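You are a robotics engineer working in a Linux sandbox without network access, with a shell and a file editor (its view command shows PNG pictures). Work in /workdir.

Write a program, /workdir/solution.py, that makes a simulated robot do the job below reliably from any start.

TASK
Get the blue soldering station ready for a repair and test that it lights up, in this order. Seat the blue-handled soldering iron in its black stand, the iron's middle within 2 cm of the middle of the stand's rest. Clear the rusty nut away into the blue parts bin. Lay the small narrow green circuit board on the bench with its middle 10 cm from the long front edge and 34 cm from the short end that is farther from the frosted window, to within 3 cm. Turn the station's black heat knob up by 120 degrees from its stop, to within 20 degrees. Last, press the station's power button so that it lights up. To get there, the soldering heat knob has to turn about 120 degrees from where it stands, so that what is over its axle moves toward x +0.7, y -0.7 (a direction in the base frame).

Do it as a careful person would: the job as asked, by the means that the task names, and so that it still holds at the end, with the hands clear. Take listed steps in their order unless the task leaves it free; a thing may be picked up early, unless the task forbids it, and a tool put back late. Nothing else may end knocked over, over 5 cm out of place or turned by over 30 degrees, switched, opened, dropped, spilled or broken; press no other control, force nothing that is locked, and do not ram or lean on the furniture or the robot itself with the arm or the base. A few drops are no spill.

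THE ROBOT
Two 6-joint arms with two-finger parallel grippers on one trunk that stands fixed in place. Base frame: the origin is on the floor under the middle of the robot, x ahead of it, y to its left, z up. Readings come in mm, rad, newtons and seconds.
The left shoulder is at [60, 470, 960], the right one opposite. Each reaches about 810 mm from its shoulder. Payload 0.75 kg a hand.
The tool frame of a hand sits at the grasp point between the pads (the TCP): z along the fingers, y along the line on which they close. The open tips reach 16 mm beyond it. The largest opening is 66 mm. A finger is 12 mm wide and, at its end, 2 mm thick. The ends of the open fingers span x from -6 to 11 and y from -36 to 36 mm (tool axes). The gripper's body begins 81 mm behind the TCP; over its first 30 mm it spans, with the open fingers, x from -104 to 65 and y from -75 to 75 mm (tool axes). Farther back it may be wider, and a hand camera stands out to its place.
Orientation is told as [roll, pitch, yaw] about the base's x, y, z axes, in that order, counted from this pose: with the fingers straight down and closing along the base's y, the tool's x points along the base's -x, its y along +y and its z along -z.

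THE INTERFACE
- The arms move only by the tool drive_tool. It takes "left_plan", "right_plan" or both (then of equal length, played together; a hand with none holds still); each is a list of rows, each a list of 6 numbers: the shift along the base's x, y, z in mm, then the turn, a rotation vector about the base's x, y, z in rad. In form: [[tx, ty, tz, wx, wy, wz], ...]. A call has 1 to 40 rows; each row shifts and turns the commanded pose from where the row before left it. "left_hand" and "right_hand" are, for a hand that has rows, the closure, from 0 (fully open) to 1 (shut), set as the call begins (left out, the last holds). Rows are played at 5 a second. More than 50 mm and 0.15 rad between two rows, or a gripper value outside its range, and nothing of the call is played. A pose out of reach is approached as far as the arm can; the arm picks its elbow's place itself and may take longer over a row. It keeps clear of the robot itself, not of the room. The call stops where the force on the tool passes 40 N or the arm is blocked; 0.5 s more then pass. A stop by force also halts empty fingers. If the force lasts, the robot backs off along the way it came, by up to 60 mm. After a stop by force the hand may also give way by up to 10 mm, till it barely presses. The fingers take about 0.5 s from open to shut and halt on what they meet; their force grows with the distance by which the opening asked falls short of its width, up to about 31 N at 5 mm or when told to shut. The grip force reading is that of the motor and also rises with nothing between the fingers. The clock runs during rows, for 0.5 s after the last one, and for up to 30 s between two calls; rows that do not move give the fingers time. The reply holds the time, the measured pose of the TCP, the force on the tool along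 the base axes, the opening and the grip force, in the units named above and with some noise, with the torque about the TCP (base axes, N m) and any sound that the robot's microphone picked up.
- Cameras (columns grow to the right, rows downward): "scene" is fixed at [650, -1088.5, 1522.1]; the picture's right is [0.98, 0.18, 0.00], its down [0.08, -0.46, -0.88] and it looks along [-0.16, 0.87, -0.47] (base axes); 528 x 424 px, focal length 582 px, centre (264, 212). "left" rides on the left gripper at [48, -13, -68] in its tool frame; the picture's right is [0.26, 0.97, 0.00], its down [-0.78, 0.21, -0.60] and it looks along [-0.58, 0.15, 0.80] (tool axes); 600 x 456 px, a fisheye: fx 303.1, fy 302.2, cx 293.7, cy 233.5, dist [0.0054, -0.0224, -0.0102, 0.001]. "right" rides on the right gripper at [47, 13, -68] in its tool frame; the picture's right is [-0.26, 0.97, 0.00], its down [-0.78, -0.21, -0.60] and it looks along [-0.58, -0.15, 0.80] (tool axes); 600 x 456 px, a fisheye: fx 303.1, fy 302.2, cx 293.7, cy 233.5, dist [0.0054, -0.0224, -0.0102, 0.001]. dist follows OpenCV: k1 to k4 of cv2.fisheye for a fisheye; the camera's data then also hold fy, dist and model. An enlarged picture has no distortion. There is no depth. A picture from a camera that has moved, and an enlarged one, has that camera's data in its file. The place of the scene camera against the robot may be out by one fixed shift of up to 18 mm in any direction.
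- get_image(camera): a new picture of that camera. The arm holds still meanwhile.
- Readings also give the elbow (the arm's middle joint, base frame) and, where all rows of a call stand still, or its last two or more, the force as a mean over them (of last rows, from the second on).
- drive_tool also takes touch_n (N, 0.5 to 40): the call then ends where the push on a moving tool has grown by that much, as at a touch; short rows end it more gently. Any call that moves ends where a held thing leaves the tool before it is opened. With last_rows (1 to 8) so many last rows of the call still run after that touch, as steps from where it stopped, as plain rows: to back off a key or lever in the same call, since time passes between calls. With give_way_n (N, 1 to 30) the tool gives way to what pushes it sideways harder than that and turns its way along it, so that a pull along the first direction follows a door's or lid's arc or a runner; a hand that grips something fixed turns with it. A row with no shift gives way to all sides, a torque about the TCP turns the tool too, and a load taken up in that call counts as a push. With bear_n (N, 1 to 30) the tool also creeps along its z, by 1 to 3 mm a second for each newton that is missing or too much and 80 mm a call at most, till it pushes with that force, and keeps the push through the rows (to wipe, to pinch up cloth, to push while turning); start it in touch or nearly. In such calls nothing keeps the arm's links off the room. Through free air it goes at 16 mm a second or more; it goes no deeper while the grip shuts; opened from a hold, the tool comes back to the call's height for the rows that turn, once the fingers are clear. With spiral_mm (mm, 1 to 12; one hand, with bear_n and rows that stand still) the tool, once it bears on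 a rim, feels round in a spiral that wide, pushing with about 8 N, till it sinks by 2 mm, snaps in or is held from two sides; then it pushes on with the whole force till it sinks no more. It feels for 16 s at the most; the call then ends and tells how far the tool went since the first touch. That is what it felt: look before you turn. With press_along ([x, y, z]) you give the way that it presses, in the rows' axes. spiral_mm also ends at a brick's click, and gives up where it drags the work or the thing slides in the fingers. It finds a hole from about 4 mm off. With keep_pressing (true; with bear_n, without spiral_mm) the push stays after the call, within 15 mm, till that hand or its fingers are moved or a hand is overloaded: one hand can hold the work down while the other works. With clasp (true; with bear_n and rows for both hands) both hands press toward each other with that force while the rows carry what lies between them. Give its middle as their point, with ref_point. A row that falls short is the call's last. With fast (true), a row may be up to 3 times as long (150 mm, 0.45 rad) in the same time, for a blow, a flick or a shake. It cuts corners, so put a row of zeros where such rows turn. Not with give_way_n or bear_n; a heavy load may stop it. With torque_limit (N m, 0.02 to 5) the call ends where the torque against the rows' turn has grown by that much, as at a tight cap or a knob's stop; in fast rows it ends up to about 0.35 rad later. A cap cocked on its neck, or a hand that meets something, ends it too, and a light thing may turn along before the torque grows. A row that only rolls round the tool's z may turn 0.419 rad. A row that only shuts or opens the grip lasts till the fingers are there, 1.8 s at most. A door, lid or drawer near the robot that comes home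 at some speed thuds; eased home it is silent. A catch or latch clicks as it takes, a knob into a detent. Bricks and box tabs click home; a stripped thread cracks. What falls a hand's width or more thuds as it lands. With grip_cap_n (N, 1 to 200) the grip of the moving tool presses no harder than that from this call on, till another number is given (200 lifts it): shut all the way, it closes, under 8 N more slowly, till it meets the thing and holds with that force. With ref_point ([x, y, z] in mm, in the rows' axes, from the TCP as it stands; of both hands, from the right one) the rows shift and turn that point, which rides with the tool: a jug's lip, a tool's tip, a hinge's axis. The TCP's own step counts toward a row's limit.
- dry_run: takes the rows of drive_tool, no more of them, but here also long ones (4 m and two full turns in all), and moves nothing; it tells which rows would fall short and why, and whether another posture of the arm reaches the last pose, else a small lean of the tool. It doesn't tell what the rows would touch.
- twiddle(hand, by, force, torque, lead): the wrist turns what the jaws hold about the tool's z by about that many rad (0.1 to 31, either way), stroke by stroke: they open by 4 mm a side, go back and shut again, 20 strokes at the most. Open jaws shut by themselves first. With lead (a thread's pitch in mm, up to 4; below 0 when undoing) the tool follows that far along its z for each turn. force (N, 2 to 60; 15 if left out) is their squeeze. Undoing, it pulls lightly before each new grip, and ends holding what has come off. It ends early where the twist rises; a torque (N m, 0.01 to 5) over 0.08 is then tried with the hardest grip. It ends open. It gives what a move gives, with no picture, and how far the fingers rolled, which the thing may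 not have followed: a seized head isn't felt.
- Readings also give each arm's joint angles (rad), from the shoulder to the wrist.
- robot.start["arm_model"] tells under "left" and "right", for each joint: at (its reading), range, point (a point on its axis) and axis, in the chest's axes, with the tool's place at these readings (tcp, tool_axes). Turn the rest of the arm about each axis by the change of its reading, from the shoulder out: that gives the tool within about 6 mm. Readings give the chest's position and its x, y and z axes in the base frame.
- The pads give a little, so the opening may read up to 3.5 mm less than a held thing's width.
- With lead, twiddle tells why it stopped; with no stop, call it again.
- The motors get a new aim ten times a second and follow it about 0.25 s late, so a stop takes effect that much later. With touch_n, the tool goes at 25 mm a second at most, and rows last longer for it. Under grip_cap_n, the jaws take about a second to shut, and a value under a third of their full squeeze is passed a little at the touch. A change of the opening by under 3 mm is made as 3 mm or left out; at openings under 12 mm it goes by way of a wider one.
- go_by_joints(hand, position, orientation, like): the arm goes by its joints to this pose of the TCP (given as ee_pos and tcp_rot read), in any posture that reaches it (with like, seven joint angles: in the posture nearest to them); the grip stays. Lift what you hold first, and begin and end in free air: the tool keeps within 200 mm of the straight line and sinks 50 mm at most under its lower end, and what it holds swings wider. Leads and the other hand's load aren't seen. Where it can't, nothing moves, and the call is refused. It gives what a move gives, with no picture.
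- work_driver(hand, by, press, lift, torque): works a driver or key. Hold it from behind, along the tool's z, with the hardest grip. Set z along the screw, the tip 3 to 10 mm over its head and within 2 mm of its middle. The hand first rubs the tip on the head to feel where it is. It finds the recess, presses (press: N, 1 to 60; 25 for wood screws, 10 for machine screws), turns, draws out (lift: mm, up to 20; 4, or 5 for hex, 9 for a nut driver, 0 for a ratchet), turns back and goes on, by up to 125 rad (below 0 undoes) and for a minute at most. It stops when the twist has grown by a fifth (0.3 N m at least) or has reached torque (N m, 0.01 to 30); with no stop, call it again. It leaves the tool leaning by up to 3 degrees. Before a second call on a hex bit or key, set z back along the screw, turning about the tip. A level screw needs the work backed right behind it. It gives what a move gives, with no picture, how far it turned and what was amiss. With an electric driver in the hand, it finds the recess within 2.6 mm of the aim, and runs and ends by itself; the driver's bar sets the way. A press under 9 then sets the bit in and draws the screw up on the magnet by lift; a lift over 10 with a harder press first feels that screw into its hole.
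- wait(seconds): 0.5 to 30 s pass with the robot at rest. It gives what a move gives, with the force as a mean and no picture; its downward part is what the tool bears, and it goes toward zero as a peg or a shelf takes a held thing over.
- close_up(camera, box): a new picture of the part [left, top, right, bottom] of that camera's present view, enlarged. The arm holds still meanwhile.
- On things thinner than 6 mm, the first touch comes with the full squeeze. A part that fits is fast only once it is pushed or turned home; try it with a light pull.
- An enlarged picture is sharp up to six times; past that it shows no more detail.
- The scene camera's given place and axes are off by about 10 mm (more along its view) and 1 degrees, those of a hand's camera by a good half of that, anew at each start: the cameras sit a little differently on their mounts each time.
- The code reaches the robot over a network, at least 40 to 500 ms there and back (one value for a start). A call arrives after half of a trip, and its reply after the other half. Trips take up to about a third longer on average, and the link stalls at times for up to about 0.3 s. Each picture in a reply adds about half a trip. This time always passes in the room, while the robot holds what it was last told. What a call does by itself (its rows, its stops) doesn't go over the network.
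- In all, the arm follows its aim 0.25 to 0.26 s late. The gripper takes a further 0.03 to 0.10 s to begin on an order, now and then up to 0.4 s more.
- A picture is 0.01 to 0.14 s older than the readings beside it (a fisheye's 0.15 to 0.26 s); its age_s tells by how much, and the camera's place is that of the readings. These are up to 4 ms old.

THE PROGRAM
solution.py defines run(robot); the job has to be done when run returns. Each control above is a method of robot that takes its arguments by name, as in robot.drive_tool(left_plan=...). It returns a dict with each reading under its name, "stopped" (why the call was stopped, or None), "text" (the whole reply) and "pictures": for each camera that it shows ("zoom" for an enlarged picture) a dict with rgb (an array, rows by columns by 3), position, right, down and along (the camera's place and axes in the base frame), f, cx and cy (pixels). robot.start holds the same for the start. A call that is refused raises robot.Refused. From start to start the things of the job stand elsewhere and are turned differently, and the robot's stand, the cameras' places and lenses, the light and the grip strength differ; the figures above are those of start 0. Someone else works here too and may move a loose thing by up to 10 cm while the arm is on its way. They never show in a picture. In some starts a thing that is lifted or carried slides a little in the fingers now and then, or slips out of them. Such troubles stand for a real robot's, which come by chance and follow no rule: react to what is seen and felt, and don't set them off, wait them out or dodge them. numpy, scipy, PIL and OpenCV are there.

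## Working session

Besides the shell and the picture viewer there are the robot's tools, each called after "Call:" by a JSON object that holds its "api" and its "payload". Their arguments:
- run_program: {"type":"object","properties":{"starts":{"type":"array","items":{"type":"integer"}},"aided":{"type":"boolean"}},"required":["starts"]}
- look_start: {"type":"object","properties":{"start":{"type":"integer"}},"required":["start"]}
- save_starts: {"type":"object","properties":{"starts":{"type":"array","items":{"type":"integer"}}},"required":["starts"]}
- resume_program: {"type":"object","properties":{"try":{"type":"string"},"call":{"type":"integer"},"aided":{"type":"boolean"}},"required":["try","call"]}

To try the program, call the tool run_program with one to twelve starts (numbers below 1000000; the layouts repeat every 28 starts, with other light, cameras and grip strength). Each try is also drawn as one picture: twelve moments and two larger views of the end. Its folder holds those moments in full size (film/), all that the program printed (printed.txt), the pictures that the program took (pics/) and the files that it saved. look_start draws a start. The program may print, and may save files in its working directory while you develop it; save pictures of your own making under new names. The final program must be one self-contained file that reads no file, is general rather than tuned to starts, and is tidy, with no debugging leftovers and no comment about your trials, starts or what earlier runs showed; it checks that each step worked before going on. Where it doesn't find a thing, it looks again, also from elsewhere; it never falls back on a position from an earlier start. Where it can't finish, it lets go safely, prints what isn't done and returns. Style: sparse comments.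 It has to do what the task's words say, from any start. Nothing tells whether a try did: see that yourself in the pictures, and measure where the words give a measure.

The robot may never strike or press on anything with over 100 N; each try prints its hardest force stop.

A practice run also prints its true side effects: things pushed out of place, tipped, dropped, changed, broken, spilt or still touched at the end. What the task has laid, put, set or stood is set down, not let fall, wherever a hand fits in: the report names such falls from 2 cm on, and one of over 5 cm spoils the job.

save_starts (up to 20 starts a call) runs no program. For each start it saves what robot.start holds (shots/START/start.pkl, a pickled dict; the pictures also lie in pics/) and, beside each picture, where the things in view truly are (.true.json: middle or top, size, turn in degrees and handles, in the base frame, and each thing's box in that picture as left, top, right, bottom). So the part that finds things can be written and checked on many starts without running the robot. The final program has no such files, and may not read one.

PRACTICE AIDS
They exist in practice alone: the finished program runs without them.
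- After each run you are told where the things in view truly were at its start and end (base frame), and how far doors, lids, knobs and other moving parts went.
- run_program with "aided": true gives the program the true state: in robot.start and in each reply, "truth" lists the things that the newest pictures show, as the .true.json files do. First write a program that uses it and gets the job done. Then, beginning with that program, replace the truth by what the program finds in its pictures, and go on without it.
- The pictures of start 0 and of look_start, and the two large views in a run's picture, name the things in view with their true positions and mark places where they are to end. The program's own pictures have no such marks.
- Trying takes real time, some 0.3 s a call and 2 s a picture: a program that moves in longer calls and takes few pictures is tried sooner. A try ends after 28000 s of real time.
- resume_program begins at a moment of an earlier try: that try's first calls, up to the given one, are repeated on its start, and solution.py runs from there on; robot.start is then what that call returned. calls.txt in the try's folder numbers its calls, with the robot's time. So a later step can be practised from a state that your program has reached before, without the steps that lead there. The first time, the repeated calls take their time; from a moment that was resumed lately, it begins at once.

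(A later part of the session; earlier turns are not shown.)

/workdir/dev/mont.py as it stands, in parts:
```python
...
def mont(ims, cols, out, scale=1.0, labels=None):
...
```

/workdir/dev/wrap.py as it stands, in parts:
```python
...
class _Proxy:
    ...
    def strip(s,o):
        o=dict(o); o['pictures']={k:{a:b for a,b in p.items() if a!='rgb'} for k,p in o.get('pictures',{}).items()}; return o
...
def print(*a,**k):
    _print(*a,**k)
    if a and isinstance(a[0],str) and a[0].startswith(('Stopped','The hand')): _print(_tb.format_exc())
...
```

Call:
{"api": "run_program", "payload": {"starts": [2016,2017,2018,2019,2020,2021,2022,2023,2024,2025,2026,2027]}}

```text
start 2016: the program ran to its end; ended at 583 s after 277 calls; force stops 1, the hardest at 40 N; side effects: none; picture: runs/033_start2016/film.png
truly, at the start (base frame, mm): soldering iron middle [568.0, -285.0, 911.0], turned -44.0 degrees; iron stand top [514.0, -97.0, 931.0], turned -107.0 degrees; rusty nut middle [449.0, -9.0, 906.0], turned 21.0 degrees; salvage bin middle [628.0, 146.0, 962.0], turned 123.0 degrees; green circuit board middle [405.0, -1.0, 903.0], turned 45.0 degrees; soldering heat knob middle [706.0, -108.0, 926.0], turned to 0.0 degrees (shut 0.0, open 240.0); soldering station power button middle [668.0, -62.0, 926.0], slid to -0.0 (shut 0.0, open 2.0); soldering iron lead middle [527.0, -86.0, 910.0]; soldering iron stand middle [542.0, -105.0, 924.0], turned -107.0 degrees
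truly, at the end (base frame, mm): soldering iron middle [527.0, -101.0, 936.0], turned -13.0 degrees; iron stand top [519.0, -99.0, 931.0], turned -105.0 degrees; rusty nut middle [657.0, 105.0, 910.0], turned -29.0 degrees; salvage bin middle [628.0, 146.0, 963.0], turned 123.0 degrees; green circuit board middle [612.0, -254.0, 903.0], turned 15.0 degrees; soldering heat knob middle [705.0, -108.0, 926.0], turned to 117.6 degrees (shut 0.0, open 240.0); soldering station power button middle [667.0, -62.0, 926.0], slid to -0.0 (shut 0.0, open 2.0); soldering iron stand middle [548.0, -107.0, 924.0], turned -105.0 degrees
truly, parts that move: soldering heat knob turns from 0 (shut) to 240 (open) degrees: 0 at the start, 0 to 117.6 on the way, 117.6 at the end; soldering station power button slides from 0 (shut) to 2 (open) mm: -0 at the start, -0 to 0.9 on the way, -0 at the end; left test bench drawer slides from 0 (shut) to 415 (open) mm: 0 at the start, 0 to 0 on the way, 0 at the end

start 2017: the program ran to its end; ended at 591 s after 255 calls; force stops 0; side effects: none; picture: runs/033_start2017/film.png
truly, at the start (base frame, mm): soldering iron middle [604.0, -278.0, 911.0], turned -45.0 degrees; iron stand top [404.0, -146.0, 931.0], turned -8.0 degrees; rusty nut middle [407.0, 53.0, 906.0], turned -155.0 degrees; salvage bin middle [589.0, 168.0, 962.0], turned 128.0 degrees; green circuit board middle [321.0, -13.0, 903.0], turned 45.0 degrees; soldering heat knob middle [671.0, -73.0, 926.0], turned to 0.0 degrees (shut 0.0, open 240.0); soldering station power button middle [632.0, -27.0, 926.0], slid to -0.0 (shut 0.0, open 2.0); soldering iron stand middle [408.0, -117.0, 924.0], turned -8.0 degrees
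truly, at the end (base frame, mm): soldering iron middle [402.0, -159.0, 936.0], turned -99.0 degrees; iron stand top [404.0, -146.0, 931.0], turned -8.0 degrees; rusty nut middle [615.0, 134.0, 910.0], turned -142.0 degrees; salvage bin middle [588.0, 167.0, 963.0], turned 127.0 degrees; green circuit board middle [571.0, -220.0, 903.0], turned 45.0 degrees; soldering heat knob middle [672.0, -74.0, 926.0], turned to 117.7 degrees (shut 0.0, open 240.0); soldering iron stand middle [408.0, -117.0, 924.0], turned -8.0 degrees
truly, parts that move: soldering heat knob turns from 0 (shut) to 240 (open) degrees: 0 at the start, 0 to 117.7 on the way, 117.7 at the end; soldering station power button slides from 0 (shut) to 2 (open) mm: -0 at the start, -0 to 0.6 on the way, -0 at the end; left test bench drawer slides from 0 (shut) to 415 (open) mm: 0 at the start, 0 to 0 on the way, 0 at the end

start 2018: the program ran to its end; ended at 690 s after 303 calls; force stops 0; side effects: none; picture: runs/033_start2018/film.png
truly, at the start (base frame, mm): soldering iron middle [695.0, -148.0, 911.0], turned -45.0 degrees; iron stand top [418.0, -145.0, 931.0], turned -44.0 degrees; rusty nut middle [491.0, -4.0, 906.0], turned -72.0 degrees; salvage bin middle [598.0, 112.0, 962.0], turned -43.0 degrees; green circuit board middle [363.0, -110.0, 903.0], turned 45.0 degrees; soldering heat knob middle [706.0, -109.0, 926.0], turned to 0.0 degrees (shut 0.0, open 240.0); soldering station power button middle [668.0, -62.0, 926.0], slid to -0.0 (shut 0.0, open 2.0); soldering iron stand middle [439.0, -124.0, 924.0], turned -44.0 degrees
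truly, at the end (base frame, mm): soldering iron middle [411.0, -154.0, 940.0], turned -132.0 degrees; iron stand top [418.0, -145.0, 931.0], turned -44.0 degrees; rusty nut middle [641.0, 81.0, 910.0], turned -76.0 degrees; salvage bin middle [598.0, 112.0, 963.0], turned -43.0 degrees; green circuit board middle [603.0, -257.0, 903.0], turned 30.0 degrees; soldering heat knob middle [706.0, -107.0, 926.0], turned to 116.8 degrees (shut 0.0, open 240.0); soldering station power button middle [668.0, -60.0, 926.0], slid to -0.0 (shut 0.0, open 2.0); soldering iron stand middle [439.0, -124.0, 924.0], turned -44.0 degrees; soldering iron lead middle [512.0, -81.0, 930.0]
truly, parts that move: soldering heat knob turns from 0 (shut) to 240 (open) degrees: 0 at the start, 0 to 116.8 on the way, 116.8 at the end; soldering station power button slides from 0 (shut) to 2 (open) mm: -0 at the start, -0 to 1.5 on the way, -0 at the end; left test bench drawer slides from 0 (shut) to 415 (open) mm: 0 at the start, 0 to 0 on the way, 0 at the end

start 2019: the program ran to its end; ended at 701 s after 252 calls; force stops 0; side effects: none; picture: runs/033_start2019/film.png
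truly, at the start (base frame, mm): soldering iron middle [500.0, -376.0, 911.0], turned -45.0 degrees; iron stand top [354.0, -223.0, 931.0], turned 27.0 degrees; rusty nut middle [322.0, -33.0, 906.0], turned -150.0 degrees; salvage bin middle [535.0, 105.0, 962.0], turned -41.0 degrees; green circuit board middle [252.0, -132.0, 903.0], turned 45.0 degrees; test bench top top [948.0, -424.0, 900.0], turned -45.0 degrees; soldering heat knob middle [600.0, -144.0, 926.0], turned to 0.0 degrees (shut 0.0, open 240.0); soldering station power button middle [562.0, -97.0, 926.0], slid to -0.0 (shut 0.0, open 2.0); soldering iron stand middle [340.0, -196.0, 924.0], turned 27.0 degrees; soldering iron lead middle [412.0, -102.0, 904.0]
truly, at the end (base frame, mm): soldering iron middle [367.0, -233.0, 939.0], turned -59.0 degrees; iron stand top [360.0, -222.0, 931.0], turned 29.0 degrees; rusty nut middle [565.0, 76.0, 910.0], turned -11.0 degrees; salvage bin middle [535.0, 105.0, 963.0], turned -41.0 degrees; green circuit board middle [503.0, -293.0, 903.0], turned 0.0 degrees; soldering heat knob middle [600.0, -143.0, 926.0], turned to 116.9 degrees (shut 0.0, open 240.0); soldering station power button middle [561.0, -97.0, 926.0], slid to -0.0 (shut 0.0, open 2.0); soldering iron stand middle [345.0, -196.0, 924.0], turned 29.0 degrees
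truly, parts that move: soldering heat knob turns from 0 (shut) to 240 (open) degrees: 0 at the start, 0 to 116.9 on the way, 116.9 at the end; soldering station power button slides from 0 (shut) to 2 (open) mm: -0 at the start, -0 to 0.9 on the way, -0 at the end

start 2020: the program ran to its end; ended at 448 s after 193 calls; force stops 0; side effects: none; picture: runs/033_start2020/film.png
truly, at the start (base frame, mm): soldering iron middle [620.0, -302.0, 911.0], turned -44.0 degrees; iron stand top [436.0, -192.0, 931.0], turned -31.0 degrees; rusty nut middle [396.0, -40.0, 906.0], turned -173.0 degrees; salvage bin middle [566.0, 113.0, 962.0], turned 135.0 degrees; green circuit board middle [339.0, -93.0, 903.0], turned 45.0 degrees; soldering heat knob middle [635.0, -109.0, 926.0], turned to 0.0 degrees (shut 0.0, open 240.0); soldering station power button middle [597.0, -62.0, 926.0], slid to -0.0 (shut 0.0, open 2.0); soldering iron stand middle [452.0, -166.0, 924.0], turned -31.0 degrees; soldering iron lead middle [459.0, -88.0, 917.0]
truly, at the end (base frame, mm): soldering iron middle [430.0, -207.0, 937.0], turned -117.0 degrees; iron stand top [435.0, -196.0, 931.0], turned -31.0 degrees; rusty nut middle [595.0, 79.0, 910.0], turned 112.0 degrees; salvage bin middle [566.0, 113.0, 963.0], turned 135.0 degrees; green circuit board middle [538.0, -258.0, 903.0], turned 44.0 degrees; soldering heat knob middle [635.0, -109.0, 926.0], turned to 118.4 degrees (shut 0.0, open 240.0); soldering station power button middle [597.0, -63.0, 926.0], slid to -0.0 (shut 0.0, open 2.0); soldering iron stand middle [450.0, -170.0, 924.0], turned -31.0 degrees
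truly, parts that move: soldering heat knob turns from 0 (shut) to 240 (open) degrees: 0 at the start, 0 to 118.4 on the way, 118.4 at the end; soldering station power button slides from 0 (shut) to 2 (open) mm: -0 at the start, -0 to 1.4 on the way, -0 at the end; left test bench drawer slides from 0 (shut) to 415 (open) mm: 0 at the start, 0 to 0 on the way, 0 at the end

start 2021: the program ran to its end; ended at 566 s after 229 calls; force stops 0; side effects: none; picture: runs/033_start2021/film.png
truly, at the start (base frame, mm): soldering iron middle [533.0, -244.0, 911.0], turned -45.0 degrees; iron stand top [394.0, -109.0, 931.0], turned -55.0 degrees; rusty nut middle [449.0, 27.0, 906.0], turned -42.0 degrees; salvage bin middle [566.0, 113.0, 962.0], turned 135.0 degrees; green circuit board middle [317.0, -91.0, 903.0], turned 45.0 degrees; test bench top top [983.0, -389.0, 900.0], turned -45.0 degrees; soldering heat knob middle [635.0, -109.0, 926.0], turned to 0.0 degrees (shut 0.0, open 240.0); soldering station power button middle [597.0, -62.0, 926.0], slid to -0.0 (shut 0.0, open 2.0); soldering iron stand middle [419.0, -92.0, 924.0], turned -55.0 degrees; soldering iron lead middle [430.0, -53.0, 908.0]
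truly, at the end (base frame, mm): soldering iron middle [383.0, -116.0, 936.0], turned -146.0 degrees; iron stand top [394.0, -109.0, 931.0], turned -55.0 degrees; rusty nut middle [604.0, 74.0, 910.0], turned -75.0 degrees; salvage bin middle [566.0, 113.0, 963.0], turned 135.0 degrees; green circuit board middle [536.0, -259.0, 903.0], turned 45.0 degrees; soldering heat knob middle [635.0, -109.0, 926.0], turned to 121.8 degrees (shut 0.0, open 240.0); soldering station power button middle [597.0, -63.0, 926.0], slid to -0.0 (shut 0.0, open 2.0); soldering iron stand middle [419.0, -92.0, 924.0], turned -55.0 degrees
truly, parts that move: soldering heat knob turns from 0 (shut) to 240 (open) degrees: 0 at the start, 0 to 121.8 on the way, 121.8 at the end; soldering station power button slides from 0 (shut) to 2 (open) mm: -0 at the start, -0 to 0.6 on the way, -0 at the end; left test bench drawer slides from 0 (shut) to 415 (open) mm: 0 at the start, 0 to 0 on the way, 0 at the end

start 2022: the program ran to its end; ended at 531 s after 223 calls; force stops 0; side effects: none; picture: runs/033_start2022/film.png
truly, at the start (base frame, mm): soldering iron middle [663.0, -184.0, 911.0], turned -46.0 degrees; iron stand top [349.0, -146.0, 931.0], turned -46.0 degrees; rusty nut middle [354.0, -6.0, 906.0], turned -114.0 degrees; salvage bin middle [566.0, 113.0, 962.0], turned 135.0 degrees; green circuit board middle [442.0, -12.0, 903.0], turned 45.0 degrees; soldering heat knob middle [635.0, -109.0, 926.0], turned to 0.0 degrees (shut 0.0, open 240.0); soldering station power button middle [597.0, -62.0, 926.0], slid to -0.0 (shut 0.0, open 2.0); soldering iron stand middle [370.0, -125.0, 924.0], turned -46.0 degrees; soldering iron lead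 middle [553.0, -117.0, 908.0]
truly, at the end (base frame, mm): soldering iron middle [344.0, -157.0, 941.0], turned -129.0 degrees; iron stand top [349.0, -146.0, 931.0], turned -46.0 degrees; rusty nut middle [585.0, 86.0, 910.0], turned -137.0 degrees; salvage bin middle [555.0, 120.0, 963.0], turned 130.0 degrees; green circuit board middle [536.0, -258.0, 903.0], turned 45.0 degrees; soldering heat knob middle [635.0, -110.0, 926.0], turned to 114.2 degrees (shut 0.0, open 240.0); soldering station power button middle [597.0, -64.0, 926.0], slid to -0.0 (shut 0.0, open 2.0); soldering iron stand middle [371.0, -125.0, 924.0], turned -46.0 degrees; soldering iron lead middle [440.0, -89.0, 925.0]
truly, parts that move: soldering heat knob turns from 0 (shut) to 240 (open) degrees: 0 at the start, 0 to 114.2 on the way, 114.2 at the end; soldering station power button slides from 0 (shut) to 2 (open) mm: -0 at the start, -0 to 1.5 on the way, -0 at the end; left test bench drawer slides from 0 (shut) to 415 (open) mm: 0 at the start, 0 to 0 on the way, 0 at the end

start 2023: the program ran to its end; ended at 519 s after 212 calls; force stops 0; side effects: none; picture: runs/033_start2023/film.png
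truly, at the start (base frame, mm): soldering iron middle [490.0, -297.0, 911.0], turned -45.0 degrees; iron stand top [321.0, -200.0, 931.0], turned 54.0 degrees; rusty nut middle [364.0, -45.0, 906.0], turned -112.0 degrees; salvage bin middle [530.0, 78.0, 962.0], turned 135.0 degrees; green circuit board middle [282.0, -46.0, 903.0], turned 45.0 degrees; soldering heat knob middle [600.0, -144.0, 926.0], turned to 0.0 degrees (shut 0.0, open 240.0); soldering station power button middle [562.0, -98.0, 926.0], slid to -0.0 (shut 0.0, open 2.0); soldering iron stand middle [297.0, -182.0, 924.0], turned 54.0 degrees; soldering iron lead middle [455.0, -174.0, 909.0]
truly, at the end (base frame, mm): soldering iron middle [332.0, -208.0, 936.0], turned -36.0 degrees; iron stand top [322.0, -200.0, 931.0], turned 55.0 degrees; rusty nut middle [559.0, 48.0, 910.0], turned -130.0 degrees; salvage bin middle [530.0, 77.0, 963.0], turned 135.0 degrees; green circuit board middle [504.0, -293.0, 903.0], turned 45.0 degrees; soldering heat knob middle [598.0, -144.0, 926.0], turned to 116.2 degrees (shut 0.0, open 240.0); soldering station power button middle [560.0, -97.0, 926.0], slid to -0.0 (shut 0.0, open 2.0); soldering iron stand middle [297.0, -183.0, 924.0], turned 55.0 degrees; soldering iron lead middle [365.0, -116.0, 928.0]
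truly, parts that move: soldering heat knob turns from 0 (shut) to 240 (open) degrees: 0 at the start, 0 to 116.2 on the way, 116.2 at the end; soldering station power button slides from 0 (shut) to 2 (open) mm: -0 at the start, -0 to 0.8 on the way, -0 at the end; left test bench drawer slides from 0 (shut) to 415 (open) mm: 0 at the start, 0 to 0 on the way, 0 at the end

start 2024: the program ran to its end; ended at 596 s after 271 calls; force stops 2, the hardest at 40 N; side effects: none; picture: runs/033_start2024/film.png
truly, at the start (base frame, mm): soldering iron middle [597.0, -289.0, 911.0], turned -45.0 degrees; iron stand top [469.0, -54.0, 931.0], turned 153.0 degrees; rusty nut middle [470.0, 132.0, 906.0], turned -177.0 degrees; salvage bin middle [616.0, 204.0, 962.0], turned 134.0 degrees; green circuit board middle [402.0, 36.0, 903.0], turned 45.0 degrees; test bench top top [1054.0, -318.0, 900.0], turned -45.0 degrees; soldering heat knob middle [706.0, -38.0, 926.0], turned to 0.0 degrees (shut 0.0, open 240.0)
truly, at the end (base frame, mm): soldering iron middle [466.0, -63.0, 938.0], turned -115.0 degrees; iron stand top [468.0, -56.0, 931.0], turned 153.0 degrees; rusty nut middle [657.0, 170.0, 910.0], turned -74.0 degrees; salvage bin middle [616.0, 204.0, 963.0], turned 134.0 degrees; green circuit board middle [605.0, -193.0, 903.0], turned 45.0 degrees; soldering heat knob middle [700.0, -39.0, 926.0], turned to 115.5 degrees (shut 0.0, open 240.0); soldering iron stand middle [454.0, -83.0, 924.0], turned 153.0 degrees
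truly, parts that move: soldering heat knob turns from 0 (shut) to 240 (open) degrees: 0 at the start, 0 to 115.5 on the way, 115.5 at the end; soldering station power button slides from 0 (shut) to 2 (open) mm: -0 at the start, -0 to 1 on the way, -0 at the end; left test bench drawer slides from 0 (shut) to 415 (open) mm: 0 at the start, 0 to 0 on the way, 0 at the end

start 2025: the program ran to its end; ended at 572 s after 244 calls; force stops 0; side effects: none; picture: runs/033_start2025/film.png
truly, at the start (base frame, mm): soldering iron middle [666.0, -244.0, 911.0], turned -45.0 degrees; iron stand top [388.0, -196.0, 931.0], turned -29.0 degrees; rusty nut middle [392.0, -62.0, 906.0], turned 122.0 degrees; salvage bin middle [566.0, 113.0, 962.0], turned 135.0 degrees; green circuit board middle [311.0, -35.0, 903.0], turned 45.0 degrees; test bench top top [983.0, -389.0, 900.0], turned -45.0 degrees; soldering heat knob middle [635.0, -109.0, 926.0], turned to 0.0 degrees (shut 0.0, open 240.0); soldering station power button middle [597.0, -62.0, 926.0], slid to -0.0 (shut 0.0, open 2.0); soldering iron stand middle [403.0, -170.0, 924.0], turned -29.0 degrees; soldering iron lead middle [476.0, -95.0, 909.0]
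truly, at the end (base frame, mm): soldering iron middle [381.0, -209.0, 936.0], turned -119.0 degrees; iron stand top [387.0, -198.0, 931.0], turned -29.0 degrees; rusty nut middle [596.0, 87.0, 910.0], turned 172.0 degrees; salvage bin middle [566.0, 113.0, 963.0], turned 135.0 degrees; green circuit board middle [535.0, -257.0, 903.0], turned 45.0 degrees; soldering heat knob middle [636.0, -109.0, 926.0], turned to 118.0 degrees (shut 0.0, open 240.0); soldering station power button middle [597.0, -63.0, 926.0], slid to -0.0 (shut 0.0, open 2.0); soldering iron stand middle [402.0, -171.0, 924.0], turned -29.0 degrees
truly, parts that move: soldering heat knob turns from 0 (shut) to 240 (open) degrees: 0 at the start, 0 to 118 on the way, 118 at the end; soldering station power button slides from 0 (shut) to 2 (open) mm: -0 at the start, -0 to 0.9 on the way, -0 at the end; left test bench drawer slides from 0 (shut) to 415 (open) mm: 0 at the start, 0 to 0 on the way, 0 at the end

start 2026: the program ran to its end; ended at 556 s after 223 calls; force stops 0; side effects: none; picture: runs/033_start2026/film.png
truly, at the start (base frame, mm): soldering iron middle [622.0, -118.0, 912.0], turned -45.0 degrees; iron stand top [449.0, -104.0, 931.0], turned 122.0 degrees; rusty nut middle [377.0, -2.0, 906.0], turned 33.0 degrees; salvage bin middle [550.0, 146.0, 962.0], turned -51.0 degrees; green circuit board middle [335.0, 7.0, 903.0], turned 45.0 degrees; soldering heat knob middle [635.0, -108.0, 926.0], turned to -0.0 degrees (shut 0.0, open 240.0); soldering station power button middle [597.0, -62.0, 926.0], slid to -0.0 (shut 0.0, open 2.0)
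truly, at the end (base frame, mm): soldering iron middle [438.0, -111.0, 936.0], turned -150.0 degrees; iron stand top [445.0, -107.0, 931.0], turned 121.0 degrees; rusty nut middle [578.0, 109.0, 910.0], turned 40.0 degrees; salvage bin middle [550.0, 146.0, 963.0], turned -51.0 degrees; green circuit board middle [539.0, -257.0, 903.0], turned 45.0 degrees; soldering heat knob middle [636.0, -109.0, 926.0], turned to 118.9 degrees (shut 0.0, open 240.0); soldering station power button middle [597.0, -62.0, 926.0], slid to -0.0 (shut 0.0, open 2.0); soldering iron stand middle [419.0, -123.0, 924.0], turned 121.0 degrees
truly, parts that move: soldering heat knob turns from 0 (shut) to 240 (open) degrees: -0 at the start, -0 to 118.9 on the way, 118.9 at the end; soldering station power button slides from 0 (shut) to 2 (open) mm: -0 at the start, -0 to 0.8 on the way, -0 at the end; left test bench drawer slides from 0 (shut) to 415 (open) mm: 0 at the start, 0 to 0 on the way, 0 at the end

start 2027: the program ran to its end; ended at 557 s after 229 calls; force stops 0; side effects: none; picture: runs/033_start2027/film.png
truly, at the start (base frame, mm): soldering iron middle [589.0, -178.0, 911.0], turned -45.0 degrees; iron stand top [507.0, -32.0, 931.0], turned 132.0 degrees; rusty nut middle [392.0, 37.0, 906.0], turned -133.0 degrees; salvage bin middle [592.0, 175.0, 962.0], turned 136.0 degrees; green circuit board middle [346.0, -73.0, 903.0], turned 45.0 degrees; test bench top top [1018.0, -354.0, 900.0], turned -45.0 degrees; soldering heat knob middle [671.0, -73.0, 926.0], turned to 0.0 degrees (shut 0.0, open 240.0); soldering station power button middle [632.0, -27.0, 926.0], slid to -0.0 (shut 0.0, open 2.0)
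truly, at the end (base frame, mm): soldering iron middle [479.0, -50.0, 939.0], turned -138.0 degrees; iron stand top [484.0, -45.0, 931.0], turned 125.0 degrees; rusty nut middle [624.0, 138.0, 910.0], turned -164.0 degrees; salvage bin middle [591.0, 174.0, 963.0], turned 136.0 degrees; green circuit board middle [573.0, -224.0, 903.0], turned 45.0 degrees; soldering heat knob middle [672.0, -75.0, 926.0], turned to 118.7 degrees (shut 0.0, open 240.0); soldering station power button middle [633.0, -29.0, 926.0], slid to -0.0 (shut 0.0, open 2.0); soldering iron stand middle [459.0, -62.0, 924.0], turned 125.0 degrees
truly, parts that move: soldering heat knob turns from 0 (shut) to 240 (open) degrees: 0 at the start, 0 to 118.7 on the way, 118.7 at the end; soldering station power button slides from 0 (shut) to 2 (open) mm: -0 at the start, -0 to 0.5 on the way, -0 at the end; left test bench drawer slides from 0 (shut) to 415 (open) mm: 0 at the start, 0 to 0 on the way, 0 at the end
```

```bash
cd /workdir && cat > dev/ends.py <<'E'
import sys,glob,cv2; sys.path.insert(0,'/workdir/dev'); import mont
ds=sorted(glob.glob(f'/workdir/runs/{sys.argv[1]}_*'))
mont.mont([sorted(glob.glob(d+'/film/*.png'))[-1] for d in ds],4,'/workdir/dev/a.png',0.8,[d[-4:] for d in ds])
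for d in ds: print(d[-4:],open(d+'/printed.txt').read().strip(),end='; ')
E
python3 dev/ends.py 033; python3 - <<'E'
import numpy as np
# iron, rest, nut, bin, board at the end; knob at the start
R={2016:((527,-101,936),(519,-99,931),(657,105),(628,146),(612,-254),(706,-108)),
2017:((402,-159,936),(404,-146,931),(615,134),(588,167),(571,-220),(671,-73)),
2018:((411,-154,940),(418,-145,931),(641,81),(598,112),(603,-257),(706,-109)),
2019:((367,-233,939),(360,-222,931),(565,76),(535,105),(503,-293),(600,-144)),
2020:((430,-207,937),(435,-196,931),(595,79),(566,113),(538,-258),(635,-109)),
2021:((383,-116,936),(394,-109,931),(604,74),(566,113),(536,-259),(635,-109)),
2022:((344,-157,941),(349,-146,931),(585,86),(555,120),(536,-258),(635,-109)),
2023:((332,-208,936),(322,-200,931),(559,48),(530,77),(504,-293),(600,-144)),
2024:((466,-63,938),(468,-56,931),(657,170),(616,204),(605,-193),(706,-38)),
2025:((381,-209,936),(387,-198,931),(596,87),(566,113),(535,-257),(635,-109)),
2026:((438,-111,936),(445,-107,931),(578,109),(550,146),(539,-257),(635,-108)),
2027:((479,-50,939),(484,-45,931),(624,138),(591,174),(573,-224),(671,-73))}
print()
for k,(i,s,n,b,p,kn) in R.items():
    d=lambda a,b:round(float(np.linalg.norm(np.subtract(a,b))))
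    print(k,'iron',d(i,s),'nut-bin',d(n,b),'board',d(p,np.add(kn,(-98,-146))))
E
```

```text
2016 ; 2017 ; 2018 ; 2019 ; 2020 ; 2021 ; 2022 ; 2023 ; 2024 ; 2025 ; 2026 ; 2027 ; 
2016 iron 10 nut-bin 50 board 4
2017 iron 14 nut-bin 43 board 2
2018 iron 15 nut-bin 53 board 5
2019 iron 15 nut-bin 42 board 3
2020 iron 13 nut-bin 45 board 3
2021 iron 14 nut-bin 54 board 4
2022 iron 16 nut-bin 45 board 3
2023 iron 14 nut-bin 41 board 4
2024 iron 10 nut-bin 53 board 9
2025 iron 13 nut-bin 40 board 3
2026 iron 9 nut-bin 46 board 4
2027 iron 11 nut-bin 49 board 5
```

View /workdir/dev/a.png

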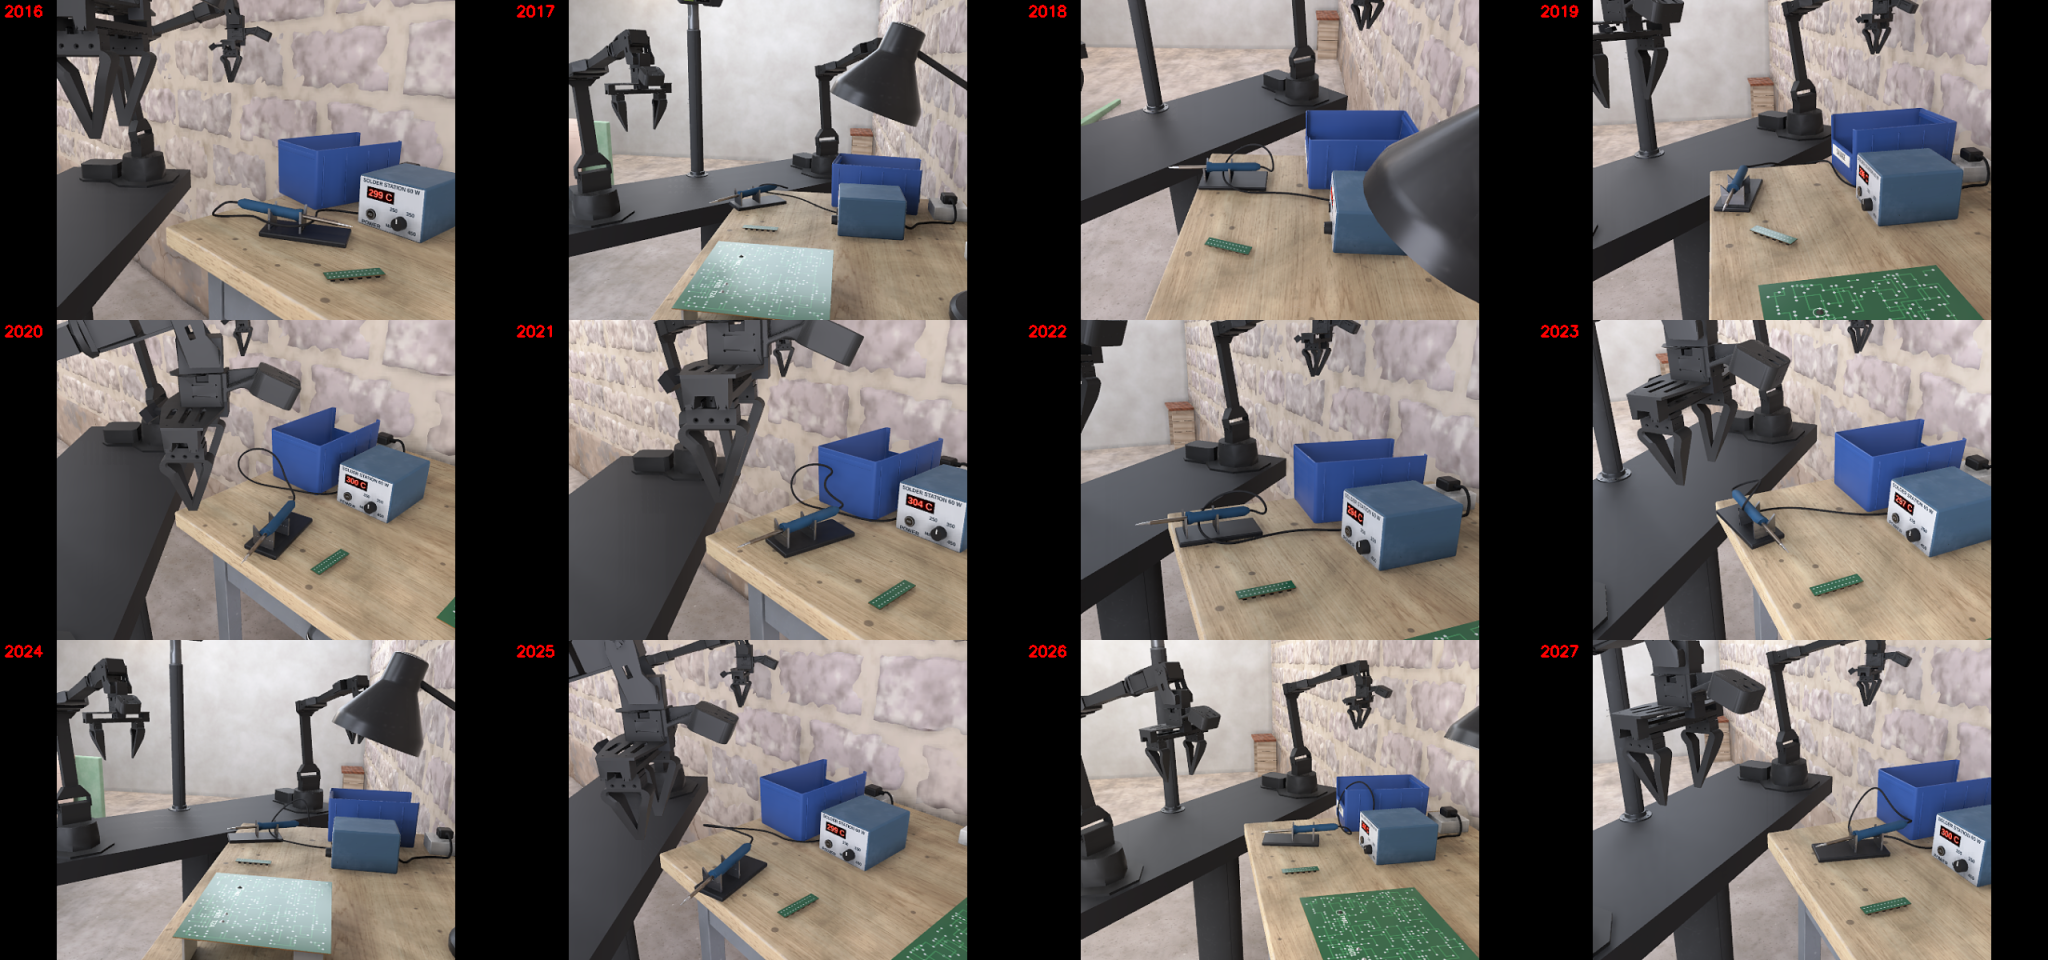

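```bash
cd /workdir && cat > dev/lastpic.py <<'E'
import sys,glob; sys.path.insert(0,'/workdir/dev'); import mont
mont.mont([sorted(glob.glob(f'/workdir/runs/{r}/pics/*_right.png'))[-6] for r in sys.argv[1:]],min(4,len(sys.argv)-1),'/workdir/dev/b.png',0.7,[r[-4:] for r in sys.argv[1:]])
E
python3 dev/lastpic.py 033_start2017 033_start2024
```

```text
(no output)
```

View /workdir/dev/b.png

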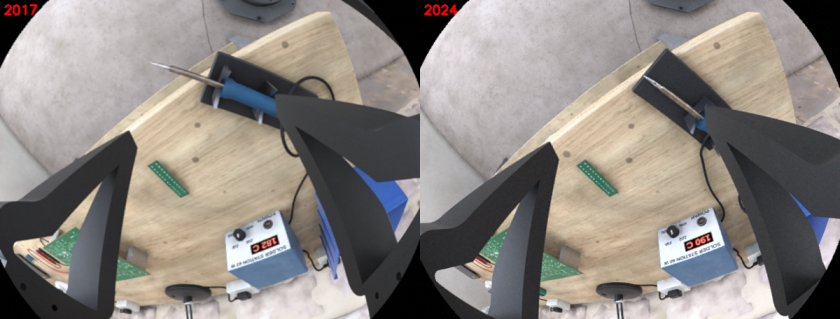

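Call:
{"api": "run_program", "payload": {"starts": [2028,2029,2030,2031,2032,2033,2034,2035]}}

```text
start 2028: the program ran to its end; ended at 611 s after 269 calls; force stops 0; side effects: none; picture: runs/034_start2028/film.png
truly, at the start (base frame, mm): soldering iron middle [626.0, -374.0, 911.0], turned -44.0 degrees; iron stand top [529.0, -154.0, 931.0], turned -39.0 degrees; rusty nut middle [422.0, -21.0, 906.0], turned 1.0 degrees; salvage bin middle [607.0, 135.0, 962.0], turned 142.0 degrees; green circuit board middle [361.0, -60.0, 903.0], turned 45.0 degrees; soldering heat knob middle [706.0, -108.0, 926.0], turned to 0.0 degrees (shut 0.0, open 240.0); soldering station power button middle [668.0, -62.0, 926.0], slid to -0.0 (shut 0.0, open 2.0); soldering iron stand middle [548.0, -131.0, 924.0], turned -39.0 degrees; soldering iron lead middle [570.0, -152.0, 909.0]
truly, at the end (base frame, mm): soldering iron middle [527.0, -160.0, 947.0], turned -125.0 degrees; iron stand top [525.0, -157.0, 931.0], turned -40.0 degrees; rusty nut middle [644.0, 112.0, 910.0], turned -42.0 degrees; salvage bin middle [607.0, 135.0, 963.0], turned 142.0 degrees; green circuit board middle [605.0, -259.0, 903.0], turned 46.0 degrees; soldering heat knob middle [707.0, -109.0, 926.0], turned to 119.2 degrees (shut 0.0, open 240.0); soldering station power button middle [668.0, -62.0, 926.0], slid to -0.0 (shut 0.0, open 2.0); soldering iron stand middle [545.0, -134.0, 924.0], turned -40.0 degrees
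truly, parts that move: soldering heat knob turns from 0 (shut) to 240 (open) degrees: 0 at the start, 0 to 119.2 on the way, 119.2 at the end; soldering station power button slides from 0 (shut) to 2 (open) mm: -0 at the start, -0 to 1.5 on the way, -0 at the end; left test bench drawer slides from 0 (shut) to 415 (open) mm: 0 at the start, 0 to 0 on the way, 0 at the end

start 2029: the program ran to its end; ended at 630 s after 233 calls; force stops 0; side effects: none; picture: runs/034_start2029/film.png
truly, at the start (base frame, mm): soldering iron middle [585.0, -314.0, 911.0], turned -45.0 degrees; iron stand top [513.0, -73.0, 931.0], turned 11.0 degrees; rusty nut middle [299.0, -26.0, 906.0], turned 44.0 degrees; salvage bin middle [601.0, 148.0, 962.0], turned 135.0 degrees; green circuit board middle [407.0, 16.0, 903.0], turned 45.0 degrees; soldering heat knob middle [671.0, -73.0, 926.0], turned to 0.0 degrees (shut 0.0, open 240.0); soldering station power button middle [632.0, -27.0, 926.0], slid to -0.0 (shut 0.0, open 2.0); soldering iron lead middle [493.0, -115.0, 907.0]; soldering iron stand middle [507.0, -43.0, 924.0], turned 11.0 degrees
truly, at the end (base frame, mm): soldering iron middle [516.0, -85.0, 936.0], turned -78.0 degrees; iron stand top [513.0, -72.0, 931.0], turned 11.0 degrees; rusty nut middle [634.0, 117.0, 910.0], turned -15.0 degrees; salvage bin middle [601.0, 148.0, 963.0], turned 135.0 degrees; green circuit board middle [573.0, -223.0, 903.0], turned 45.0 degrees; soldering heat knob middle [670.0, -75.0, 926.0], turned to 113.9 degrees (shut 0.0, open 240.0); soldering station power button middle [631.0, -28.0, 926.0], slid to -0.0 (shut 0.0, open 2.0)
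truly, parts that move: soldering heat knob turns from 0 (shut) to 240 (open) degrees: 0 at the start, 0 to 113.9 on the way, 113.9 at the end; soldering station power button slides from 0 (shut) to 2 (open) mm: -0 at the start, -0 to 1.3 on the way, -0 at the end; left test bench drawer slides from 0 (shut) to 415 (open) mm: 0 at the start, 0 to 0 on the way, 0 at the end

start 2030: the program ran to its end; ended at 583 s after 231 calls; force stops 0; side effects: none; picture: runs/034_start2030/film.png
truly, at the start (base frame, mm): soldering iron middle [563.0, -388.0, 911.0], turned -45.0 degrees; iron stand top [416.0, -136.0, 931.0], turned -60.0 degrees; rusty nut middle [395.0, -45.0, 906.0], turned 89.0 degrees; salvage bin middle [539.0, 126.0, 962.0], turned -37.0 degrees; green circuit board middle [327.0, -14.0, 903.0], turned 45.0 degrees; soldering heat knob middle [635.0, -109.0, 926.0], turned to 0.0 degrees (shut 0.0, open 240.0); soldering station power button middle [597.0, -62.0, 926.0], slid to -0.0 (shut 0.0, open 2.0); soldering iron stand middle [442.0, -121.0, 924.0], turned -60.0 degrees; soldering iron lead middle [470.0, -164.0, 904.0]
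truly, at the end (base frame, mm): soldering iron middle [405.0, -141.0, 936.0], turned -151.0 degrees; iron stand top [415.0, -135.0, 931.0], turned -60.0 degrees; rusty nut middle [572.0, 103.0, 910.0], turned 117.0 degrees; salvage bin middle [539.0, 126.0, 963.0], turned -37.0 degrees; green circuit board middle [536.0, -258.0, 903.0], turned 15.0 degrees; soldering heat knob middle [633.0, -109.0, 926.0], turned to 116.0 degrees (shut 0.0, open 240.0); soldering station power button middle [595.0, -62.0, 926.0], slid to -0.0 (shut 0.0, open 2.0); soldering iron stand middle [441.0, -120.0, 924.0], turned -60.0 degrees; soldering iron lead middle [481.0, -82.0, 923.0]
truly, parts that move: soldering heat knob turns from 0 (shut) to 240 (open) degrees: 0 at the start, 0 to 116 on the way, 116 at the end; soldering station power button slides from 0 (shut) to 2 (open) mm: -0 at the start, -0 to 0.9 on the way, -0 at the end; left test bench drawer slides from 0 (shut) to 415 (open) mm: 0 at the start, 0 to 0 on the way, 0 at the end

start 2031: the program ran to its end; ended at 493 s after 216 calls; force stops 0; side effects: none; picture: runs/034_start2031/film.png
truly, at the start (base frame, mm): soldering iron middle [507.0, -387.0, 911.0], turned -45.0 degrees; iron stand top [401.0, -183.0, 931.0], turned -132.0 degrees; rusty nut middle [409.0, -100.0, 906.0], turned 125.0 degrees; salvage bin middle [566.0, 42.0, 962.0], turned 135.0 degrees; green circuit board middle [359.0, -98.0, 903.0], turned 45.0 degrees; soldering heat knob middle [635.0, -179.0, 926.0], turned to 0.0 degrees (shut 0.0, open 240.0); soldering station power button middle [597.0, -133.0, 926.0], slid to -0.0 (shut 0.0, open 2.0); soldering iron lead middle [427.0, -207.0,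 907.0]; soldering iron stand middle [424.0, -203.0, 924.0], turned -132.0 degrees
truly, at the end (base frame, mm): soldering iron middle [411.0, -188.0, 936.0], turned -41.0 degrees; iron stand top [405.0, -183.0, 931.0], turned -133.0 degrees; rusty nut middle [602.0, 11.0, 910.0], turned 99.0 degrees; salvage bin middle [566.0, 42.0, 963.0], turned 135.0 degrees; green circuit board middle [537.0, -328.0, 903.0], turned 44.0 degrees; soldering heat knob middle [635.0, -179.0, 926.0], turned to 118.0 degrees (shut 0.0, open 240.0); soldering station power button middle [596.0, -132.0, 926.0], slid to -0.0 (shut 0.0, open 2.0); soldering iron stand middle [427.0, -204.0, 924.0], turned -133.0 degrees; soldering iron lead middle [408.0, -163.0, 921.0]
truly, parts that move: soldering heat knob turns from 0 (shut) to 240 (open) degrees: 0 at the start, 0 to 118 on the way, 118 at the end; soldering station power button slides from 0 (shut) to 2 (open) mm: -0 at the start, -0 to 1.3 on the way, -0 at the end; left test bench drawer slides from 0 (shut) to 415 (open) mm: 0 at the start, 0 to 0 on the way, 0 at the end

start 2032: the program ran to its end; ended at 348 s after 137 calls; force stops 0; side effects: green circuit board was let fall 3 cm into its place; picture: runs/034_start2032/film.png
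truly, at the start (base frame, mm): soldering iron middle [530.0, -343.0, 911.0], turned -45.0 degrees; iron stand top [400.0, -141.0, 931.0], turned 139.0 degrees; rusty nut middle [457.0, -61.0, 906.0], turned 38.0 degrees; salvage bin middle [566.0, 113.0, 962.0], turned 135.0 degrees; green circuit board middle [383.0, -57.0, 903.0], turned 45.0 degrees; soldering heat knob middle [635.0, -109.0, 926.0], turned to 0.0 degrees (shut 0.0, open 240.0); soldering station power button middle [597.0, -62.0, 926.0], slid to -0.0 (shut 0.0, open 2.0); soldering iron stand middle [380.0, -164.0, 924.0], turned 139.0 degrees; soldering iron lead middle [445.0, -162.0, 904.0]
truly, at the end (base frame, mm): soldering iron middle [404.0, -136.0, 948.0], turned -133.0 degrees; iron stand top [398.0, -145.0, 931.0], turned 139.0 degrees; rusty nut middle [292.0, -69.0, 906.0], turned 38.0 degrees; salvage bin middle [566.0, 113.0, 962.0], turned 135.0 degrees; green circuit board middle [382.0, -67.0, 915.0], turned 77.0 degrees; soldering heat knob middle [635.0, -109.0, 926.0], turned to 0.0 degrees (shut 0.0, open 240.0); soldering station power button middle [597.0, -62.0, 926.0], slid to -0.0 (shut 0.0, open 2.0); soldering iron stand middle [378.0, -167.0, 924.0], turned 139.0 degrees; soldering iron lead middle [456.0, -73.0, 908.0]
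truly, parts that move: soldering heat knob turns from 0 (shut) to 240 (open) degrees: 0 at the start, 0 to 0 on the way, 0 at the end; soldering station power button slides from 0 (shut) to 2 (open) mm: -0 at the start, -0 to -0 on the way, -0 at the end; left test bench drawer slides from 0 (shut) to 415 (open) mm: 0 at the start, 0 to 0 on the way, 0 at the end
Stopped: the circuit board is not in sight. Not done: iron in its stand, nut in the bin, circuit board in its place, heat knob turned up, station switched on.

start 2033: the program ran to its end; ended at 670 s after 282 calls; force stops 0; side effects: none; picture: runs/034_start2033/film.png
truly, at the start (base frame, mm): soldering iron middle [482.0, -383.0, 911.0], turned -44.0 degrees; iron stand top [490.0, -150.0, 931.0], turned 102.0 degrees; rusty nut middle [407.0, -13.0, 906.0], turned -51.0 degrees; salvage bin middle [566.0, 42.0, 962.0], turned 135.0 degrees; green circuit board middle [338.0, -132.0, 903.0], turned 45.0 degrees; soldering heat knob middle [635.0, -179.0, 926.0], turned to 0.0 degrees (shut 0.0, open 240.0); soldering station power button middle [597.0, -133.0, 926.0], slid to -0.0 (shut 0.0, open 2.0); soldering iron lead middle [407.0, -139.0, 904.0]; soldering iron stand middle [460.0, -156.0, 924.0], turned 102.0 degrees
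truly, at the end (base frame, mm): soldering iron middle [489.0, -177.0, 939.0], turned -7.0 degrees; iron stand top [477.0, -176.0, 931.0], turned 83.0 degrees; rusty nut middle [597.0, 21.0, 910.0], turned 31.0 degrees; salvage bin middle [566.0, 42.0, 963.0], turned 135.0 degrees; green circuit board middle [537.0, -327.0, 903.0], turned 44.0 degrees; soldering heat knob middle [635.0, -180.0, 926.0], turned to 121.2 degrees (shut 0.0, open 240.0); soldering station power button middle [596.0, -134.0, 926.0], slid to -0.0 (shut 0.0, open 2.0); soldering iron stand middle [448.0, -172.0, 924.0], turned 83.0 degrees; soldering iron lead middle [397.0, -79.0, 907.0]
truly, parts that move: soldering heat knob turns from 0 (shut) to 240 (open) degrees: 0 at the start, 0 to 121.2 on the way, 121.2 at the end; soldering station power button slides from 0 (shut) to 2 (open) mm: -0 at the start, -0 to 0.7 on the way, -0 at the end; left test bench drawer slides from 0 (shut) to 415 (open) mm: 0 at the start, 0 to 0 on the way, 0 at the end

start 2034: the program ran to its end; ended at 643 s after 250 calls; force stops 0; side effects: none; picture: runs/034_start2034/film.png
truly, at the start (base frame, mm): soldering iron middle [642.0, -229.0, 911.0], turned -45.0 degrees; iron stand top [459.0, -15.0, 931.0], turned -42.0 degrees; rusty nut middle [434.0, 105.0, 906.0], turned -65.0 degrees; salvage bin middle [636.0, 184.0, 962.0], turned 135.0 degrees; green circuit board middle [348.0, 4.0, 903.0], turned 45.0 degrees; soldering heat knob middle [706.0, -38.0, 926.0], turned to 0.0 degrees (shut 0.0, open 240.0); soldering station power button middle [668.0, 9.0, 926.0], slid to -0.0 (shut 0.0, open 2.0)
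truly, at the end (base frame, mm): soldering iron middle [452.0, -22.0, 937.0], turned -131.0 degrees; iron stand top [459.0, -15.0, 931.0], turned -42.0 degrees; rusty nut middle [672.0, 154.0, 910.0], turned -15.0 degrees; salvage bin middle [637.0, 183.0, 963.0], turned 135.0 degrees; green circuit board middle [608.0, -187.0, 903.0], turned 15.0 degrees; soldering heat knob middle [705.0, -38.0, 926.0], turned to 114.4 degrees (shut 0.0, open 240.0); soldering station power button middle [667.0, 9.0, 926.0], slid to -0.0 (shut 0.0, open 2.0)
truly, parts that move: soldering heat knob turns from 0 (shut) to 240 (open) degrees: 0 at the start, 0 to 114.4 on the way, 114.4 at the end; soldering station power button slides from 0 (shut) to 2 (open) mm: -0 at the start, -0 to 1.3 on the way, -0 at the end; left test bench drawer slides from 0 (shut) to 415 (open) mm: 0 at the start, 0 to 0 on the way, 0 at the end

start 2035: the program ran to its end; ended at 583 s after 253 calls; force stops 0; side effects: none; picture: runs/034_start2035/film.png
truly, at the start (base frame, mm): soldering iron middle [576.0, -301.0, 911.0], turned -44.0 degrees; iron stand top [487.0, -20.0, 931.0], turned -106.0 degrees; rusty nut middle [388.0, 44.0, 906.0], turned 20.0 degrees; salvage bin middle [600.0, 188.0, 962.0], turned 135.0 degrees; green circuit board middle [329.0, -47.0, 903.0], turned 45.0 degrees; test bench top top [1018.0, -354.0, 900.0], turned -45.0 degrees; soldering heat knob middle [671.0, -73.0, 926.0], turned to 0.0 degrees (shut 0.0, open 240.0); soldering station power button middle [632.0, -27.0, 926.0], slid to -0.0 (shut 0.0, open 2.0); soldering iron lead middle [465.0, -92.0, 906.0]; soldering iron stand middle [516.0, -28.0, 924.0], turned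 -106.0 degrees
truly, at the end (base frame, mm): soldering iron middle [494.0, -17.0, 941.0], turned -6.0 degrees; iron stand top [496.0, -21.0, 931.0], turned -104.0 degrees; rusty nut middle [646.0, 157.0, 910.0], turned 41.0 degrees; salvage bin middle [600.0, 188.0, 963.0], turned 135.0 degrees; green circuit board middle [575.0, -222.0, 903.0], turned 15.0 degrees; soldering heat knob middle [671.0, -73.0, 926.0], turned to 116.5 degrees (shut 0.0, open 240.0); soldering station power button middle [632.0, -27.0, 926.0], slid to -0.0 (shut 0.0, open 2.0)
truly, parts that move: soldering heat knob turns from 0 (shut) to 240 (open) degrees: 0 at the start, 0 to 116.5 on the way, 116.5 at the end; soldering station power button slides from 0 (shut) to 2 (open) mm: -0 at the start, -0 to 1.5 on the way, -0 at the end; left test bench drawer slides from 0 (shut) to 415 (open) mm: 0 at the start, 0 to 0 on the way, 0 at the end
```

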